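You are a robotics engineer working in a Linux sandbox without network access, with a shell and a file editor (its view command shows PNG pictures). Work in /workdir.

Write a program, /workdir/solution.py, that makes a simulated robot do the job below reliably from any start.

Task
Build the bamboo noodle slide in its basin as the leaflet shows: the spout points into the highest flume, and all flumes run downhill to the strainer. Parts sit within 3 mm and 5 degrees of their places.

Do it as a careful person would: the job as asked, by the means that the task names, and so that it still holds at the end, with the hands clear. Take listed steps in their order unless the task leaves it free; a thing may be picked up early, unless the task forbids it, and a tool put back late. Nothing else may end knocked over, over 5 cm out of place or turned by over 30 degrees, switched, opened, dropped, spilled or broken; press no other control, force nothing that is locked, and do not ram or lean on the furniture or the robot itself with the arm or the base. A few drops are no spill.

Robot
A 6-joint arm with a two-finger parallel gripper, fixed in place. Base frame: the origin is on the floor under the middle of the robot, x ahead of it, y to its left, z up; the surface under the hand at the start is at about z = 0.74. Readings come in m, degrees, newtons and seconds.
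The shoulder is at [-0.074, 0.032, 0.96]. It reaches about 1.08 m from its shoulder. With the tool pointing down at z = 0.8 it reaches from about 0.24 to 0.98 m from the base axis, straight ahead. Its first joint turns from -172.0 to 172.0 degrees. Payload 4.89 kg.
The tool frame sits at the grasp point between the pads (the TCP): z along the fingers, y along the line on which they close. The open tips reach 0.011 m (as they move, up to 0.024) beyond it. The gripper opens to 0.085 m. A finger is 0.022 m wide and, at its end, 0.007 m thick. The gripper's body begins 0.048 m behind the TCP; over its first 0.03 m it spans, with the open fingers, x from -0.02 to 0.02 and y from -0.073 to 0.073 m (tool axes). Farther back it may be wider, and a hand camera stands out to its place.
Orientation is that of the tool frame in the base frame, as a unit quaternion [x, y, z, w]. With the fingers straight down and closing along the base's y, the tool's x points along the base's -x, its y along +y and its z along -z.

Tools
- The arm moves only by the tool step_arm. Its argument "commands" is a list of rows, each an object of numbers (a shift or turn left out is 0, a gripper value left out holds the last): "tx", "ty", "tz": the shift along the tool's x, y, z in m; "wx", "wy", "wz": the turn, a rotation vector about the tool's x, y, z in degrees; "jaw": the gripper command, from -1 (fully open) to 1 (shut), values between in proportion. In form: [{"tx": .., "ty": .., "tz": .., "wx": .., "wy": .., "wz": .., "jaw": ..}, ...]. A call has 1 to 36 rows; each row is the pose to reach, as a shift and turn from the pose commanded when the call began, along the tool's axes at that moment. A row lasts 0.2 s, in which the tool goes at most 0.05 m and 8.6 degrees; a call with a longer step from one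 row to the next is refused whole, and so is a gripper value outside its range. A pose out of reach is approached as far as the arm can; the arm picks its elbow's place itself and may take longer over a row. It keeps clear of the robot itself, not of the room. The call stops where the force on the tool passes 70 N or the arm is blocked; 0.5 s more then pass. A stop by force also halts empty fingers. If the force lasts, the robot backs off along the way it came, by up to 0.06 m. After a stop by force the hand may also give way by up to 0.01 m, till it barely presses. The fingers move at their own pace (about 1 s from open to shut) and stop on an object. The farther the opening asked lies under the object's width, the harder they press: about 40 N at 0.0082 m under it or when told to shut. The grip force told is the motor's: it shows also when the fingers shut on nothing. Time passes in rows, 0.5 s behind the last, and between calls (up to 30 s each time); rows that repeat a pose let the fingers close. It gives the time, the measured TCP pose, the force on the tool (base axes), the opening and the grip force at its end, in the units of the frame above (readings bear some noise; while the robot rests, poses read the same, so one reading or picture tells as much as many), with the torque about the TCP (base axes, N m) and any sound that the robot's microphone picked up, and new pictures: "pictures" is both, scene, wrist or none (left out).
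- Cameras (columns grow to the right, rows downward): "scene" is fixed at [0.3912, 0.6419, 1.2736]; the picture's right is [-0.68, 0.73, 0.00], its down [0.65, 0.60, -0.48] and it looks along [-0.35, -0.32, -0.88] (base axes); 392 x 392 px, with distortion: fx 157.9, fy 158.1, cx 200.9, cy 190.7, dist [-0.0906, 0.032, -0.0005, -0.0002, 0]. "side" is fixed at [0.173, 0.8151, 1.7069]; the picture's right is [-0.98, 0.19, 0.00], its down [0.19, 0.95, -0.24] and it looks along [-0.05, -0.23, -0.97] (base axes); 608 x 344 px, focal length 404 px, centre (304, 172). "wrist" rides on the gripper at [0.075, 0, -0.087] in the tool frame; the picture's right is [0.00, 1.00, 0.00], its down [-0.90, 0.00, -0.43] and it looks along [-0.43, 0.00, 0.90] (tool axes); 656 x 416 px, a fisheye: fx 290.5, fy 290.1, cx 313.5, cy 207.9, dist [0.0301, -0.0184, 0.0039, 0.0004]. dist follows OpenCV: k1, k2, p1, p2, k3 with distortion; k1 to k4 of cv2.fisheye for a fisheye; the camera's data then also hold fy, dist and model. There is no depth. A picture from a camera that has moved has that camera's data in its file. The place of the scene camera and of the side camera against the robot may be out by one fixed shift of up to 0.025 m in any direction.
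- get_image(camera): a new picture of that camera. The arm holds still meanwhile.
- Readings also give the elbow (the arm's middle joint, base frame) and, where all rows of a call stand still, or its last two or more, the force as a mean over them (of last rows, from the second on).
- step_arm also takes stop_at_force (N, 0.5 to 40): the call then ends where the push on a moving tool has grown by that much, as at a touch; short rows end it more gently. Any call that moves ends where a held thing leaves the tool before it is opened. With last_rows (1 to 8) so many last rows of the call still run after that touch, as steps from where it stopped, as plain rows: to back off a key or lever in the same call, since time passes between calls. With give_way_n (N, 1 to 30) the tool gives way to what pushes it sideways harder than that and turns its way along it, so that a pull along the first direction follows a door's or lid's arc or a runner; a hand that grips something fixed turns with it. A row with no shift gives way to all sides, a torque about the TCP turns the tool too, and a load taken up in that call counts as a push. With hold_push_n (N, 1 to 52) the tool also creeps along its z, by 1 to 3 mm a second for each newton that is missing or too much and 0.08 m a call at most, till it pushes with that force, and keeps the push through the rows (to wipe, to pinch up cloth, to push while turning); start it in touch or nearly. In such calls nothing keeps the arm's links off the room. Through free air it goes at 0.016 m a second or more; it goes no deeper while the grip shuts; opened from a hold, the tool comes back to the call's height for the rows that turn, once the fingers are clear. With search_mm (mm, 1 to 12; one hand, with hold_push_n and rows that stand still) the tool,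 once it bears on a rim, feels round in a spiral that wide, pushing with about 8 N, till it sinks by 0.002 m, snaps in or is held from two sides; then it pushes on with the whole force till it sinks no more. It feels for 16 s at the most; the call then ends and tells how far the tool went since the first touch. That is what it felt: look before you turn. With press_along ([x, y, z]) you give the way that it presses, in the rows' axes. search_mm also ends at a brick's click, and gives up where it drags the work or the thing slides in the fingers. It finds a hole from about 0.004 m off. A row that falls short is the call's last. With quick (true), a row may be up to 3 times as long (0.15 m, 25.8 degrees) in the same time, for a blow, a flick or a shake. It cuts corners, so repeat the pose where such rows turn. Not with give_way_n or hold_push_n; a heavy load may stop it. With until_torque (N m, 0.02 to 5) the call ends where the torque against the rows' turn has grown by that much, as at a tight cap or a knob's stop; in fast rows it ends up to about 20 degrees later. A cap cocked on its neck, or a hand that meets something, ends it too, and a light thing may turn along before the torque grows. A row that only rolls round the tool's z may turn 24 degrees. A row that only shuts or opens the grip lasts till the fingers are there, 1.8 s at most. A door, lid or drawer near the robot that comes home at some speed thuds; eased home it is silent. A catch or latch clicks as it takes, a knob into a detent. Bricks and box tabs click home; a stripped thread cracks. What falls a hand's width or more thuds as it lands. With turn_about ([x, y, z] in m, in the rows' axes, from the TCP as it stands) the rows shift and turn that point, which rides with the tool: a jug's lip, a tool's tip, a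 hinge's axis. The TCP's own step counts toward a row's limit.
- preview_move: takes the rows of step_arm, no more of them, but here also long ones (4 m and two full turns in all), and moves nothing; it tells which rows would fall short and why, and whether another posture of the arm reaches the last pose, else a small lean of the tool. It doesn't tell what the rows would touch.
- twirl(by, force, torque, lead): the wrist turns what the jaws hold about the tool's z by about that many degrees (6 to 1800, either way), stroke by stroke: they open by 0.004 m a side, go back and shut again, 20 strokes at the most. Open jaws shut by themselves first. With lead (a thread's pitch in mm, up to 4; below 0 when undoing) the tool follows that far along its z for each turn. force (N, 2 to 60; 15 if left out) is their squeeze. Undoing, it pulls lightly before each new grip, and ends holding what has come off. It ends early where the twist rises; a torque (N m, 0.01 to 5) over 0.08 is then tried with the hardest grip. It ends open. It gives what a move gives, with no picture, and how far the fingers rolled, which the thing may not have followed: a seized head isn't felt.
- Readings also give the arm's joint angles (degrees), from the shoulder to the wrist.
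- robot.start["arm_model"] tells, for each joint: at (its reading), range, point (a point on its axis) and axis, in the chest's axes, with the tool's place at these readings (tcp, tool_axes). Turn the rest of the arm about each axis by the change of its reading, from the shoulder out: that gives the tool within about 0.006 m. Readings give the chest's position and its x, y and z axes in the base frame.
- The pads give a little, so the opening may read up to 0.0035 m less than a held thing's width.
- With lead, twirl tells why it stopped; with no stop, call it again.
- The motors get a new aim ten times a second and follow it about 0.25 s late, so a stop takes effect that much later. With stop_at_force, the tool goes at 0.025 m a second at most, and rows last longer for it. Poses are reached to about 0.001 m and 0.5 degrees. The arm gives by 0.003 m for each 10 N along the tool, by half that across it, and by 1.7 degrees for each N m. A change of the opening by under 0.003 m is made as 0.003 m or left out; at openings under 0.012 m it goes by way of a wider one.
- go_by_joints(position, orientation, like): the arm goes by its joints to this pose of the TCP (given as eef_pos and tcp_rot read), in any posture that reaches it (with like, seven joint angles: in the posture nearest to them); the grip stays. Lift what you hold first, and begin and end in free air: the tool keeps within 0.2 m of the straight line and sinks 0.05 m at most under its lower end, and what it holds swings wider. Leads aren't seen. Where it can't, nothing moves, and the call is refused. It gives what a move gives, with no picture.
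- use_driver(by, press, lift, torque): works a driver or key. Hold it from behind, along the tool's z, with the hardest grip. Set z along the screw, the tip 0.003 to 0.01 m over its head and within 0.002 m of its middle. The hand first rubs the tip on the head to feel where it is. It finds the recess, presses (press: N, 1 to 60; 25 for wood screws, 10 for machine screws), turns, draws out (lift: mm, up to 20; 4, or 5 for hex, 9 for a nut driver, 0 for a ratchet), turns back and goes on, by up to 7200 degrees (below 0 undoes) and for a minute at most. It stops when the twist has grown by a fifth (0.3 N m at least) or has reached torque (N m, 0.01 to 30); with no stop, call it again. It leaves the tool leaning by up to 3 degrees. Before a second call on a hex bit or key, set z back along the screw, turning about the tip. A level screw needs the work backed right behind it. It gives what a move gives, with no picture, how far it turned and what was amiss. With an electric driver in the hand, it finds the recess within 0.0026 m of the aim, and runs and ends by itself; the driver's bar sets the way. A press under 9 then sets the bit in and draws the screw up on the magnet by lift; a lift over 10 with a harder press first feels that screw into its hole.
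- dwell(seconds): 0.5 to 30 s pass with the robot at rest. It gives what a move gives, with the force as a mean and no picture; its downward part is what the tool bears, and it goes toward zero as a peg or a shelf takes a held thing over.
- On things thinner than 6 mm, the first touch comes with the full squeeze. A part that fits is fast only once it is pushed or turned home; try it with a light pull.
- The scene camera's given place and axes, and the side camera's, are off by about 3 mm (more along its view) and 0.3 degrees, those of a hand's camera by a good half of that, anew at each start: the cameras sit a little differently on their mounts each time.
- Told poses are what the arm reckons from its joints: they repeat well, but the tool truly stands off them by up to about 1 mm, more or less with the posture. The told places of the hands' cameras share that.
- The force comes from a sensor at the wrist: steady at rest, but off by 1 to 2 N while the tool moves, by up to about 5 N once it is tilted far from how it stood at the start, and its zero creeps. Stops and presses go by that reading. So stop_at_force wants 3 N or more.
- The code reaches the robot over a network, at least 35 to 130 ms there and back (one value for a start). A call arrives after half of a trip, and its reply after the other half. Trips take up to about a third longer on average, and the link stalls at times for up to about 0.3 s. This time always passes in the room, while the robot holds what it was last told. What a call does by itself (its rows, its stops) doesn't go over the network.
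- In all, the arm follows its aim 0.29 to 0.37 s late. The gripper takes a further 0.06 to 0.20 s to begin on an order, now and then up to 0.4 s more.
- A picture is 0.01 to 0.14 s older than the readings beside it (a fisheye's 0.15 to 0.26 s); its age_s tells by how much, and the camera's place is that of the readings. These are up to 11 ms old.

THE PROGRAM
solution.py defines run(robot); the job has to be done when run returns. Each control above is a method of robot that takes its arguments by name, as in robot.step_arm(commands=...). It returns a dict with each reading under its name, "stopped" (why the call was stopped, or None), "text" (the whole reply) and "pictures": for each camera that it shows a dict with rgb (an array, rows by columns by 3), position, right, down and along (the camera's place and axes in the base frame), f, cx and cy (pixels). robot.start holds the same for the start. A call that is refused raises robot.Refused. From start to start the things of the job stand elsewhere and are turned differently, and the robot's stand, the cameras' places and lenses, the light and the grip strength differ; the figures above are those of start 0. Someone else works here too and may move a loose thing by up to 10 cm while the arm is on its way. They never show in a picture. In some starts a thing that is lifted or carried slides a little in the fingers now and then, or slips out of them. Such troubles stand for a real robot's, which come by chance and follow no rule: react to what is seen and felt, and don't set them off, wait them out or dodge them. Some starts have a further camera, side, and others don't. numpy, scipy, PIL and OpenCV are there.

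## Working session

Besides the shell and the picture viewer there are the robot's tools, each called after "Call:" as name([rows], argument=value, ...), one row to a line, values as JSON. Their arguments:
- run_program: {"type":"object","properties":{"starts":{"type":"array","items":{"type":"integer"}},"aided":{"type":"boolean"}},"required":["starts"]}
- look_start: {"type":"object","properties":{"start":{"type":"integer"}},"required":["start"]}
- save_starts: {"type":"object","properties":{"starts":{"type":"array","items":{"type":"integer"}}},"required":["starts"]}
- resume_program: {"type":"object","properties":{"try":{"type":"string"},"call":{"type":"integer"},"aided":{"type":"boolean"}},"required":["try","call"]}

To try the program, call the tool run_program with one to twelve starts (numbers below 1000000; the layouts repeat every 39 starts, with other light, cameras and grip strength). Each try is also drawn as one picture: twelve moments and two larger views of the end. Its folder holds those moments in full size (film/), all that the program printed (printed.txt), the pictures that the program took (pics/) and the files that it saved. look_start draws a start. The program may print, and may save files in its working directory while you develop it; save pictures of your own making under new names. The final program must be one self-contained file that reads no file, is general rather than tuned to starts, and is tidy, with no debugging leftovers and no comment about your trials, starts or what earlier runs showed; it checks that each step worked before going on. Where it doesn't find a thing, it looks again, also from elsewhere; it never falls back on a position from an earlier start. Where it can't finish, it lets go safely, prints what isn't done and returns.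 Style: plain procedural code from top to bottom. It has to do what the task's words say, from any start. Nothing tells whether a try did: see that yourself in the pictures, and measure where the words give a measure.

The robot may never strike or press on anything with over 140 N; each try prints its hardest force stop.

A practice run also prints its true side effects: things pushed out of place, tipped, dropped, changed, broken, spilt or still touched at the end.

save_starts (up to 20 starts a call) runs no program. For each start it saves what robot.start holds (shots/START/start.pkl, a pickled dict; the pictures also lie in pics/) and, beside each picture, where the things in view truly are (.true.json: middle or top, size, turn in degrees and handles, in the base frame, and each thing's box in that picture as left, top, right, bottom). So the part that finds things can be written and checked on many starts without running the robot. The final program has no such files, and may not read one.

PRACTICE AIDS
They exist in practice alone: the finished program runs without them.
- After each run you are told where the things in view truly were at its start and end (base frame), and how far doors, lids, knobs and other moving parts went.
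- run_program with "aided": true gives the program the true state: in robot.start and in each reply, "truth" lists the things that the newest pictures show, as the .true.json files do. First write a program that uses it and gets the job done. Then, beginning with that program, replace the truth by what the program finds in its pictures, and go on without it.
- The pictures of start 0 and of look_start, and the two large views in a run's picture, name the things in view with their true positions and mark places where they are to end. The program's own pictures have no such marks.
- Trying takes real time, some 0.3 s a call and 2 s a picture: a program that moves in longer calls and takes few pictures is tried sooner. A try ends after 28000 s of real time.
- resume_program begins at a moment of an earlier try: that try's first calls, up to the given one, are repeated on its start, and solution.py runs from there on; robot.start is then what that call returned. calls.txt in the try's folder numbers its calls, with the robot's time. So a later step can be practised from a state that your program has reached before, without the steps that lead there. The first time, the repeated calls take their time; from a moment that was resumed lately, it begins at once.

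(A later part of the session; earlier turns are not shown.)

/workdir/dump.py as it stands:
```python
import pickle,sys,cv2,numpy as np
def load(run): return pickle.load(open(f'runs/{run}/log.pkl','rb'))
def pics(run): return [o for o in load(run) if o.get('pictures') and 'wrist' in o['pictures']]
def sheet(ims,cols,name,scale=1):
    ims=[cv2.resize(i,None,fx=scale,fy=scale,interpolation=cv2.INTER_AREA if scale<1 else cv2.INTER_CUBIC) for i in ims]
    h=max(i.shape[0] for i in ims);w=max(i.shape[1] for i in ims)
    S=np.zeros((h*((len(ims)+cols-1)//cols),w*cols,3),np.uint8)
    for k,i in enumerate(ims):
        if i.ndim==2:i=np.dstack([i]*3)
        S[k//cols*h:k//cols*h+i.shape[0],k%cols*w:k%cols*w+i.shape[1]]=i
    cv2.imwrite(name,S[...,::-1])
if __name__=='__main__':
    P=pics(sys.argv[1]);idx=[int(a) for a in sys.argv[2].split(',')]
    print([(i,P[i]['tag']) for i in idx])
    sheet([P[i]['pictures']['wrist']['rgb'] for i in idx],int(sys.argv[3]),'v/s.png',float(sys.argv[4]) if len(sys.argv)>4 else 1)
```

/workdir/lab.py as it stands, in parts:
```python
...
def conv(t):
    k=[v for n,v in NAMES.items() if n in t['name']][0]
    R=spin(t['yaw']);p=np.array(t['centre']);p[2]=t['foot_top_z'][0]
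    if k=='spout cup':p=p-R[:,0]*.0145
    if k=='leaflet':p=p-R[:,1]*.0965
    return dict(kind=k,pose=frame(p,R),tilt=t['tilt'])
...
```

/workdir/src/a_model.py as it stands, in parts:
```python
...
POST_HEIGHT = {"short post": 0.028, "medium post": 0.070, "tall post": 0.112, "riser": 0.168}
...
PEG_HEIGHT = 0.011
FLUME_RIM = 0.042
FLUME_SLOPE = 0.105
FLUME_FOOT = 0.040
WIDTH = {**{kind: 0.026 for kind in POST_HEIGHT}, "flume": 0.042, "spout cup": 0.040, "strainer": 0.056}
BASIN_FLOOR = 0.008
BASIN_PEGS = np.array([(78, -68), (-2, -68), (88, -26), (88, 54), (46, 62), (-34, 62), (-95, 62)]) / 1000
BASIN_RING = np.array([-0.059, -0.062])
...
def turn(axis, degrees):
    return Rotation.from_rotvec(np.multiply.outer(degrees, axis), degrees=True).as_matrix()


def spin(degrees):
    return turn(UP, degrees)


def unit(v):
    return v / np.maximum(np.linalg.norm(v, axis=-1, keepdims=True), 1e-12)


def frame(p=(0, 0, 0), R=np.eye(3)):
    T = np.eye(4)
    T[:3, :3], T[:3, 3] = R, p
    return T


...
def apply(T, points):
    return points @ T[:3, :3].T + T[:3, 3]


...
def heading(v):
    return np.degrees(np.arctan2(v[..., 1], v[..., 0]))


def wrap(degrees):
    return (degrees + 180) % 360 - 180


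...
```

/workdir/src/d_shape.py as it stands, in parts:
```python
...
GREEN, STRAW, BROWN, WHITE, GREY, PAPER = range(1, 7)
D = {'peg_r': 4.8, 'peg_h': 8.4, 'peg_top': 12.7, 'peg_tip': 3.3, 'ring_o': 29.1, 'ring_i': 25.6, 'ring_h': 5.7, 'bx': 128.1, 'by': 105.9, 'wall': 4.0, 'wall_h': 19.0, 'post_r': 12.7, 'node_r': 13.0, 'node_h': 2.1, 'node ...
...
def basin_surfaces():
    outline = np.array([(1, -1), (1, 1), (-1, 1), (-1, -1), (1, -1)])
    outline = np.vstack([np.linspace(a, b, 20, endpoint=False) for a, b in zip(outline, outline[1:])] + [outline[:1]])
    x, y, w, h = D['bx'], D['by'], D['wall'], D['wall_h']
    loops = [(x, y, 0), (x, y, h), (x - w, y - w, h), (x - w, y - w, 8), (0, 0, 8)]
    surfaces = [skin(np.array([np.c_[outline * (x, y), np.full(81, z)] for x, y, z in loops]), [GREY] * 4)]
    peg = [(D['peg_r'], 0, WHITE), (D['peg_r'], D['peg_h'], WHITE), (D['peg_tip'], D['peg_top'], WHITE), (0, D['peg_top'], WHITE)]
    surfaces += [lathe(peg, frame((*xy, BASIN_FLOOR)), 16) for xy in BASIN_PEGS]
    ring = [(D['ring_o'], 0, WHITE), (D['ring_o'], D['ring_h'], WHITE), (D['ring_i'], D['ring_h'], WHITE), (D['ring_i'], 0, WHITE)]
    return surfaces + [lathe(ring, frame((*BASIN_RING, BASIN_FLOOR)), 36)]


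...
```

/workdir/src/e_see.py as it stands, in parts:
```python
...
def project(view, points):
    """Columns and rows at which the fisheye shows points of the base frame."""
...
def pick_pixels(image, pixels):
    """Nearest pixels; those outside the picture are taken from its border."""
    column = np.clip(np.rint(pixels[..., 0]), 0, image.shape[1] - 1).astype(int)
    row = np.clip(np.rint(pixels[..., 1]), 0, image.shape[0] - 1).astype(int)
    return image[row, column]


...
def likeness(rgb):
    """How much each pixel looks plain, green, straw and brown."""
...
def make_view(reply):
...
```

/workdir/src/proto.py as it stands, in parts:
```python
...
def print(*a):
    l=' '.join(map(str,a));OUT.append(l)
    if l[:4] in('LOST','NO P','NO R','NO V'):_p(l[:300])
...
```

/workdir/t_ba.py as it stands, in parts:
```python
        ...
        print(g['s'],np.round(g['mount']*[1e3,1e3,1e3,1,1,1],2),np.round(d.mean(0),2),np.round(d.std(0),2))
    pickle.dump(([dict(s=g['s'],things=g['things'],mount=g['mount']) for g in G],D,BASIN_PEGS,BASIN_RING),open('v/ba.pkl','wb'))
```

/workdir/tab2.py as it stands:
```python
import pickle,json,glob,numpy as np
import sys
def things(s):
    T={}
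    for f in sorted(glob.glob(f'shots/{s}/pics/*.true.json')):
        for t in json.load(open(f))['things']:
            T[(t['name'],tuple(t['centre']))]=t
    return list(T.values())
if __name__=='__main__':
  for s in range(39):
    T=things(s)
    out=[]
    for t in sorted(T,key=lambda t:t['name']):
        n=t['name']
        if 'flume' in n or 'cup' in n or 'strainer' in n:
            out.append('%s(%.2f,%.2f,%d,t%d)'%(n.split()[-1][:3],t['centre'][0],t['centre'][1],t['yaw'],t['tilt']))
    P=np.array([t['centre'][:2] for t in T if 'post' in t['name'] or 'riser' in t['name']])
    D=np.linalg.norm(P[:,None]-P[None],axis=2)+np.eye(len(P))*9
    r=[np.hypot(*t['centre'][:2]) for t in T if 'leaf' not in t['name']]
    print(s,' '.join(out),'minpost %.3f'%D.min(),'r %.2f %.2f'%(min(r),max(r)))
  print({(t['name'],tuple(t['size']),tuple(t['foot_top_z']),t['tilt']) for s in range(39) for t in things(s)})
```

View /workdir/v/s.png

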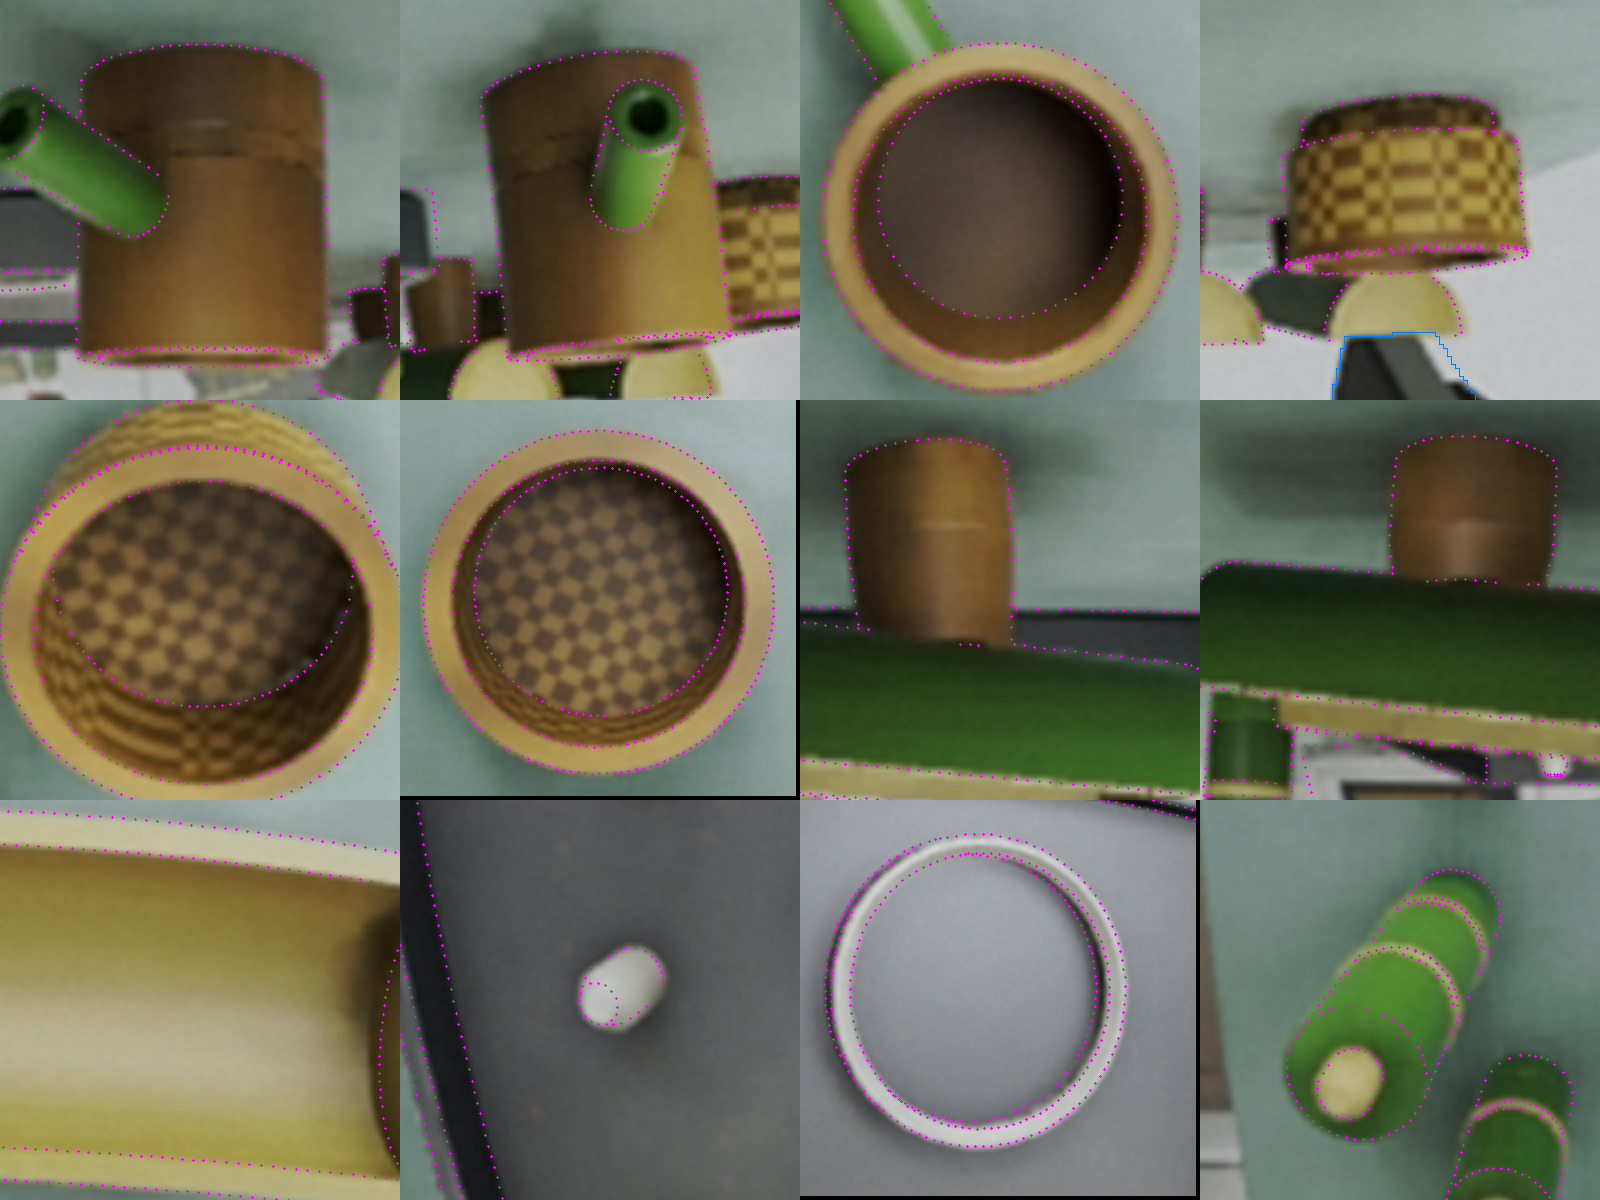

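```bash
cd /workdir; python - <<'E'
import pickle,re
G,D2,PG,RG=pickle.load(open('v/ba.pkl','rb'))
s=open('src/d_shape.py').read()
D2={k:round(float(v),1) for k,v in D2.items()};D2.update(fl=0)
s=re.sub(r"D = \{.*?\}","D = "+repr(D2),s,count=1,flags=re.S)
s=s.replace("(x - w, y - w, 8), (0, 0, 8)","(x - w, y - w, 8+D['fl']), (0, 0, 8+D['fl'])").replace("(D['peg_r'], 0, WHITE)","(D['peg_r'], D['fl'], WHITE)").replace("(D['ring_o'], 0, WHITE)","(D['ring_o'], D['fl'], WHITE)").replace("(D['ring_i'], 0, WHITE)","(D['ring_i'], D['fl'], WHITE)")
open('src/d_shape.py','w').write(s)
s=open('t_ba.py').read()
s=s.replace("'wall_h']","'wall_h','fl']")
open('t_ba.py','w').write(s)
E
python t_ba.py | tail -11|head -2 | cut -c1-260;python t_ba.py | grep -o "'fl': [-0-9.]*"; python - <<'E'
from lab import *
o=pics('007_start0')[-1]
for t in o['truth']: print(t['name'],t['centre'],t['size'],t['foot_top_z'],t['yaw'],t['tilt'])
E
```

```text
1.5 {'basin': (0.44, 0.58), 'short': (0.32, 0.62), 'mediu': (0.33, 0.57), 'flume': (0.36, 0.5), 'tall ': (0.37, 0.55), 'riser': (0.32, 0.58), 'spout': (0.37, 0.57), 'strai': (0.37, 0.59)}
{'peg_r': 4.79, 'peg_h': 8.28, 'peg_top': 12.54, 'peg_tip': 3.27, 'ring_o': 29.12, 'ring_i': 25.65, 'ring_h': 5.53, 'bx': 128.02, 'by': 105.78, 'wall': 3.92, 'wall_h': 18.8, 'post_r': 12.71, 'node_r': 13.02, 'node_h': 2.09, 'node_end': 0.5, 'tip_r': 4.94, 'tip
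'fl': -0.28
somen slide basin [0.252, 0.562, 0.75] [0.258, 0.214, 0.021] [0.74, 0.761] -90.0 0
short bamboo post [0.184, 0.484, 0.767] [0.026, 0.026, 0.039] [0.748, 0.787] 73.0 0
short bamboo post [0.184, 0.564, 0.767] [0.026, 0.026, 0.039] [0.748, 0.787] 105.0 0
bamboo flume [0.183, 0.524, 0.801] [0.15, 0.042, 0.05] [0.776, 0.826] 90.0 0
medium bamboo post [0.226, 0.474, 0.788] [0.026, 0.026, 0.081] [0.748, 0.829] 180.0 0
medium bamboo post [0.307, 0.474, 0.788] [0.026, 0.026, 0.081] [0.748, 0.829] 120.0 0
bamboo flume [0.266, 0.474, 0.843] [0.15, 0.042, 0.05] [0.818, 0.868] -180.0 0
tall bamboo post [0.315, 0.516, 0.809] [0.026, 0.026, 0.123] [0.748, 0.871] 150.0 0
tall bamboo post [0.314, 0.597, 0.809] [0.026, 0.026, 0.123] [0.748, 0.871] -45.0 0
bamboo flume [0.315, 0.557, 0.885] [0.15, 0.042, 0.05] [0.86, 0.91] -90.0 0
bamboo riser [0.314, 0.658, 0.837] [0.026, 0.026, 0.179] [0.748, 0.927] -33.0 0
spout cup [0.313, 0.644, 0.939] [0.069, 0.04, 0.046] [0.916, 0.962] -94.0 0
noodle strainer [0.189, 0.622, 0.765] [0.056, 0.056, 0.034] [0.748, 0.782] -49.0 0
slide leaflet [0.48, 0.556, 0.873] [0.42, 0.193, 0.265] [0.74, 1.005] -88.0 0
```

```bash
cd /workdir; cat > src/d_shape.py <<'E'


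# ---------------------------------------------------------------- shapes
# A surface is a pair of arrays: quadrilaterals and their colours.  Profiles are in mm.
GREEN, STRAW, BROWN, WHITE, GREY, PAPER = range(1, 7)


def skin(grid, colours, T=np.eye(4)):
    """The bands between the rows of a grid of points, cut up into short pieces."""
    rows, paints = [grid[0]], []
    for a, b, colour in zip(grid, grid[1:], colours):
        n = int(np.linalg.norm(b - a, axis=1).max() // 9) + 1
        rows += [a + (b - a) * k / n for k in range(1, n + 1)]
        paints += [colour] * n
    grid = apply(T, np.array(rows) / 1000)
    quads = np.stack([grid[:-1, :-1], grid[:-1, 1:], grid[1:, 1:], grid[1:, :-1]], 2)
    return quads.reshape(-1, 4, 3), np.repeat(paints, grid.shape[1] - 1)


def lathe(profile, colours, T=np.eye(4), n=24, arc=360):
    """Turns rows of radius and height about z."""
    radius, height = np.array(profile, float).T
    a = np.radians(np.linspace(0, arc, n + 1))
    grid = np.stack([np.outer(radius, np.cos(a)), np.outer(radius, np.sin(a)), np.outer(height, np.ones(n + 1))], 2)
    return skin(grid, np.broadcast_to(colours, len(profile) - 1), T)


def post_surfaces(height):
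    profile, colours = [(0, 0), (12.7, 0)], [GREEN]
    for node in np.arange(34.4, height - 10, 42):
        profile += [(12.7, node - 2), (13, node), (12.7, node + 2)]
        colours += [GREEN, STRAW, STRAW]
    profile += [(radius, height + z) for radius, z in ((12.7, -0.6), (5, -0.6), (5, 7.5), (3, 10.2), (0, 10.2))]
    return [lathe(profile, colours + [GREEN, GREEN, STRAW, STRAW, STRAW])]


def flume_surfaces():
    outer, inner, end, wall = 21.1, 17.3, 75.3, -71
    T = frame((0.001, 0, FLUME_RIM), turn((0, 1, 0), 5.6) @ np.array([[0, 0, 1], [-1, 0, 0], [0, -1, 0]]))
    pipe = [(0, -end), (outer, -end), (outer, end), (inner, end), (inner, wall), (0, wall)]
    rim = np.array([[(outer, 0, end), (inner, 0, end)], [(outer, 0, -end), (inner, 0, wall)],
                    [(-outer, 0, -end), (-inner, 0, wall)], [(-outer, 0, end), (-inner, 0, end)]])
    feet = [lathe([(0, 0), (11.8, 0), (11.8, 12), (10.4, 24 - 1000 * x * FLUME_SLOPE)], BROWN, frame((x, 0, 0)))
            for x in (-FLUME_FOOT, FLUME_FOOT)]
    return [lathe(pipe, [STRAW, GREEN, STRAW, STRAW, STRAW], T, 16, 180), skin(rim, [STRAW] * 3, T), *feet]


def basin_surfaces():
    square = np.array([(1, -1), (1, 1), (-1, 1), (-1, -1), (1, -1)])
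    square = np.vstack([np.linspace(a, b, 20, endpoint=False) for a, b in zip(square, square[1:])] + [square[:1]])
    loops = [(128, 105.8, 0), (128, 105.8, 19), (124.1, 101.9, 19), (124.1, 101.9, 8), (0, 0, 8)]
    tray = skin(np.array([np.c_[square * (x, y), np.full(len(square), z)] for x, y, z in loops]), [GREY] * 4)
    ring = lathe([(29.1, 0), (29.1, 5.6), (25.7, 5.6), (25.7, 0)], WHITE, frame((*BASIN_RING, BASIN_FLOOR)), 36)
    peg = [(4.8, 0), (4.8, 8.4), (3.3, 12.6), (0, 12.6)]
    return [tray, ring] + [lathe(peg, WHITE, frame((*xy, BASIN_FLOOR)), 16) for xy in BASIN_PEGS]


def surfaces_of(kind):
    if kind in POST_HEIGHT:
        return post_surfaces(1000 * POST_HEIGHT[kind])
    if kind == "flume":
        return flume_surfaces()
    if kind == "spout cup":
        return [lathe([(0, 0), (20, 0), (20, 45.1), (16.5, 45.1), (16.5, 17.6), (0, 17.6)], BROWN, n=32),
                lathe([(5.3, 19), (5.3, 49), (0, 49)], GREEN, frame((0, 0, 0.0269), turn((0, 1, 0), 100.2)), 16)]
    if kind == "strainer":
        return [lathe([(0, 0), (23.2, 0), (23.2, 8.6), (28.2, 8.6), (28.6, 34.3), (23.8, 34.3), (23.8, 11), (0, 11)],
                      BROWN, n=36)]
    if kind == "basin":
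        return basin_surfaces()
    sheet = np.array([[(x, 0.589 * s, 0.808 * s) for x in np.linspace(-210, 210, 29)] for s in (0, 328)])
    return [skin(sheet, [PAPER])]


@functools.cache
def shape(kind):
    """The faces of a thing and their edges, with the face that lies across each edge."""
    quads, colours = (np.concatenate(arrays) for arrays in zip(*surfaces_of(kind)))
    areas = np.cross(quads[:, 2] - quads[:, 0], quads[:, 3] - quads[:, 1]) / 2
    ends = np.stack([quads, np.roll(quads, -1, 1)], 2).reshape(-1, 2, 3)
    keys = np.unique(np.round(ends.mean(1) * 1e5 + 0.123), axis=0, return_inverse=True)[1].ravel()
    faces = np.arange(len(keys)) // 4
    across = np.where(np.bincount(keys)[keys] == 2, np.bincount(keys, faces)[keys] - faces, faces).astype(int)
    real = np.linalg.norm(ends[:, 1] - ends[:, 0], axis=1) > 1e-5
    return {"quads": quads, "colours": colours, "middles": quads.mean(1), "normals": unit(areas),
            "areas": np.linalg.norm(areas, axis=1), "ends": ends[real], "faces": faces[real], "across": across[real]}
E
sed -i 's/^FLUME_RIM = 0.042$/FLUME_RIM = 0.0426/; s/^FLUME_SLOPE = 0.105/FLUME_SLOPE = 0.098/' src/a_model.py
python - <<'E'
from lab import *
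from tab2 import things as truth
for s in range(39):
    o=pickle.load(open(f'shots/{s}/start.pkl','rb'));T=[conv(t) for t in truth(s)];v=make_view(o)
    B=[t for t in T if t['kind']=='basin'][0]['pose'];L=[t for t in T if t['kind']=='leaflet']
    y=heading(B[:3,0]);y=y if wrap(y)<0 else y+180;F=np.linalg.inv(frame(B[:3,3],spin(y)))
    pts=apply(B,np.c_[np.vstack([BASIN_PEGS,BASIN_RING]),np.full(8,.012)]);vis=pick_pixels(v['free'],project(v,pts))
    Q=apply(F,np.array([t['pose'][:3,3] for t in T if t['kind'] in WIDTH]))
    print(s,'tcp',np.round(apply(F,np.array(o['eef_pos'])),2),'vis',vis.sum(),'u %.2f %.2f v %.2f %.2f'%(Q[:,0].min(),Q[:,0].max(),Q[:,1].min(),Q[:,1].max()),'leaf',np.round(apply(F,L[0]['pose'][:3,3])[:2],3) if L else '',int(wrap(heading(L[0]['pose'][:3,0])-y)) if L else '')
E
```

```text
0 tcp [-0.03 -0.19  0.26] vis 8 u -0.25 0.28 v -0.19 0.10 leaf [0.009 0.132] 2
1 tcp [ 0.02 -0.1   0.33] vis 8 u -0.27 0.29 v -0.16 0.10 leaf [0.026 0.167] -5
2 tcp [ 0.13 -0.35  0.33] vis 4 u -0.30 0.23 v -0.18 0.15 leaf  
3 tcp [0.08 0.03 0.32] vis 8 u -0.28 0.25 v -0.20 0.13 leaf [-0.024  0.15 ] 6
4 tcp [0.21 0.14 0.33] vis 6 u -0.25 0.28 v -0.23 0.06 leaf [-0.054  0.133] -3
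5 tcp [0.04 0.04 0.28] vis 8 u -0.28 0.25 v -0.22 0.10 leaf [-0.002  0.141] -1
6 tcp [ 0.09 -0.4   0.3 ] vis 4 u -0.27 0.25 v -0.22 0.17 leaf  
7 tcp [-0.04 -0.08  0.32] vis 8 u -0.26 0.29 v -0.21 0.07 leaf [0.001 0.134] 4
8 tcp [ 0.1  -0.56  0.29] vis 0 u -0.29 0.24 v -0.22 0.08 leaf  
9 tcp [ 0.12 -0.42  0.34] vis 3 u -0.28 0.25 v -0.18 0.18 leaf  
10 tcp [0.19 0.05 0.26] vis 8 u -0.26 0.27 v -0.21 0.10 leaf [-0.035  0.149] 2
11 tcp [ 0.1  -0.21  0.25] vis 6 u -0.26 0.27 v -0.19 0.16 leaf  
12 tcp [0.09 0.12 0.3 ] vis 6 u -0.27 0.27 v -0.21 0.07 leaf [0.001 0.138] 3
13 tcp [ 0.16 -0.21  0.25] vis 6 u -0.25 0.27 v -0.24 0.10 leaf  
14 tcp [ 0.15 -0.28  0.25] vis 4 u -0.25 0.30 v -0.18 0.07 leaf  
15 tcp [0.26 0.14 0.31] vis 7 u -0.26 0.26 v -0.22 0.07 leaf [-0.014  0.125] 1
16 tcp [ 0.18 -0.23  0.32] vis 6 u -0.26 0.27 v -0.24 0.13 leaf  
17 tcp [ 0.11 -0.22  0.3 ] vis 7 u -0.27 0.25 v -0.24 0.23 leaf  
18 tcp [-0.04 -0.4   0.24] vis 0 u -0.31 0.24 v -0.21 0.07 leaf  
19 tcp [ 0.   -0.07  0.34] vis 8 u -0.26 0.27 v -0.21 0.09 leaf [-0.014  0.134] -1
20 tcp [0.02 0.03 0.3 ] vis 8 u -0.27 0.26 v -0.19 0.17 leaf [-0.01   0.143] 2
21 tcp [-0.06 -0.45  0.25] vis 0 u -0.32 0.25 v -0.23 0.09 leaf  
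22 tcp [ 0.   -0.29  0.24] vis 4 u -0.31 0.26 v -0.22 0.16 leaf  
23 tcp [0.33 0.12 0.28] vis 8 u -0.26 0.25 v -0.18 0.17 leaf  
24 tcp [ 0.08 -0.35  0.27] vis 4 u -0.26 0.27 v -0.23 0.08 leaf  
25 tcp [ 0.07 -0.05  0.3 ] vis 8 u -0.25 0.28 v -0.19 0.05 leaf [-0.002  0.139] 2
26 tcp [0.06 0.16 0.27] vis 8 u -0.26 0.31 v -0.19 0.10 leaf [0.008 0.146] 1
27 tcp [ 0.21 -0.27  0.3 ] vis 5 u -0.29 0.27 v -0.18 0.16 leaf  
28 tcp [0.11 0.08 0.28] vis 8 u -0.26 0.28 v -0.20 0.09 leaf [0.007 0.154] -1
29 tcp [ 0.17 -0.28  0.29] vis 5 u -0.26 0.32 v -0.18 0.09 leaf  
30 tcp [0.23 0.25 0.24] vis 2 u -0.26 0.27 v -0.22 0.10 leaf [0.036 0.149] -3
31 tcp [-0.02 -0.18  0.28] vis 7 u -0.26 0.25 v -0.20 0.16 leaf  
32 tcp [ 0.05 -0.45  0.29] vis 0 u -0.26 0.28 v -0.19 0.15 leaf  
33 tcp [0.13 0.16 0.26] vis 4 u -0.28 0.27 v -0.22 0.21 leaf [-0.03   0.135] 4
34 tcp [ 0.09 -0.46  0.34] vis 4 u -0.24 0.28 v -0.19 0.11 leaf  
35 tcp [-0.03 -0.25  0.31] vis 8 u -0.30 0.26 v -0.19 0.13 leaf  
36 tcp [ 0.03 -0.29  0.27] vis 7 u -0.28 0.29 v -0.23 0.14 leaf  
37 tcp [0.2  0.26 0.33] vis 3 u -0.29 0.24 v -0.19 0.14 leaf [-0.022  0.141] 2
38 tcp [0.06 0.14 0.32] vis 5 u -0.25 0.26 v -0.20 0.16 leaf [-0.048  0.164] 4
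```

```bash
cd /workdir; python - <<'E'
from lab import *
from tab2 import things as truth
import vis
ims=[];out=[]
for s in range(39):
    o=pickle.load(open(f'shots/{s}/start.pkl','rb'));T=[conv(t) for t in truth(s)];c=o['pictures']['scene']
    B=[t for t in T if t['kind']=='basin'][0]['pose']
    y=heading(B[:3,0]);y=y if wrap(y)<0 else y+180;F=np.linalg.inv(frame(B[:3,3],spin(y)))
    hit=c['position']+c['along']*(.74-c['position'][2])/c['along'][2]
    rgb=c['rgb'].astype(np.float32);m=rgb.mean((0,1));L=likeness(rgb*m.mean()/m)
    r,cc=np.nonzero(L[...,0]<.02)
    d=np.outer((cc-c['cx'])/c['f'],c['right'])+np.outer((r-c['cy'])/c['f'],c['down'])+c['along']
    P=c['position']+d*((.77-c['position'][2])/d[:,2:]);ok=(d[:,2]<0)&(np.linalg.norm(P[:,:2],axis=1)<1.05)
    med=np.median(P[ok],0)
    out.append('%d %s %s %d'%(s,np.round(apply(F,hit)[:2]*100).astype(int),np.round(apply(F,med)[:2]*100).astype(int),int(heading(Rotation.from_quat(o['tcp_rot']).as_matrix()[:,0])-y)%360))
    if s in(0,2,8,11,14,21,30,37): im=c['rgb'].copy();im[L[...,0]<.02]=(255,0,255);ims.append(im)
print(' | '.join(out));sheet(ims,4,'v/s.png',.9)
E
```

```text
0 [12 -7] [ 0 -2] 270 | 1 [  0 -24] [12  3] 268 | 2 [11 21] [-14  -6] 315 | 3 [-5  4] [ 16 -11] 321 | 4 [9 1] [ 31 -49] 266 | 5 [2 3] [-3 -2] 268 | 6 [  8 -25] [-4  1] 269 | 7 [  9 -17] [22 -2] 274 | 8 [  5 -33] [-7 -4] 270 | 9 [ 14 -27] [ -1 -21] 315 | 10 [5 6] [-2 -3] 272 | 11 [  4 -12] [ -4 -14] 314 | 12 [ 7 11] [-15  -5] 272 | 13 [-2 -8] [ 18 -13] 264 | 14 [17 -1] [  5 -17] 316 | 15 [9 6] [-7 -4] 272 | 16 [  4 -15] [-8 -2] 280 | 17 [ 16 -16] [-4 -1] 275 | 18 [  2 -22] [ 21 -14] 264 | 19 [-7  2] [36  4] 272 | 20 [6 1] [-7 -7] 269 | 21 [  8 -20] [-6 -2] 266 | 22 [-9 -3] [27 -4] 260 | 23 [ 19 -18] [ 17 -17] 271 | 24 [  6 -22] [-1 -3]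 270 | 25 [  4 -17] [19 -7] 271 | 26 [4 7] [  0 -14] 315 | 27 [  0 -13] [20 -9] 271 | 28 [0 5] [-2 -1] 270 | 29 [ 10 -12] [-6 -7] 319 | 30 [ 5 13] [-4 -2] 267 | 31 [ 3 25] [16 -5] 313 | 32 [ -1 -15] [ 43 -95] 271 | 33 [ 6 -2] [ 1 -4] 274 | 34 [ 11 -30] [ 17 -15] 269 | 35 [ 12 -23] [ 3 -2] 269 | 36 [ 10 -16] [-8  2] 266 | 37 [ 1 14] [ 4 -4] 272 | 38 [ 9 12] [  6 -15] 273
```

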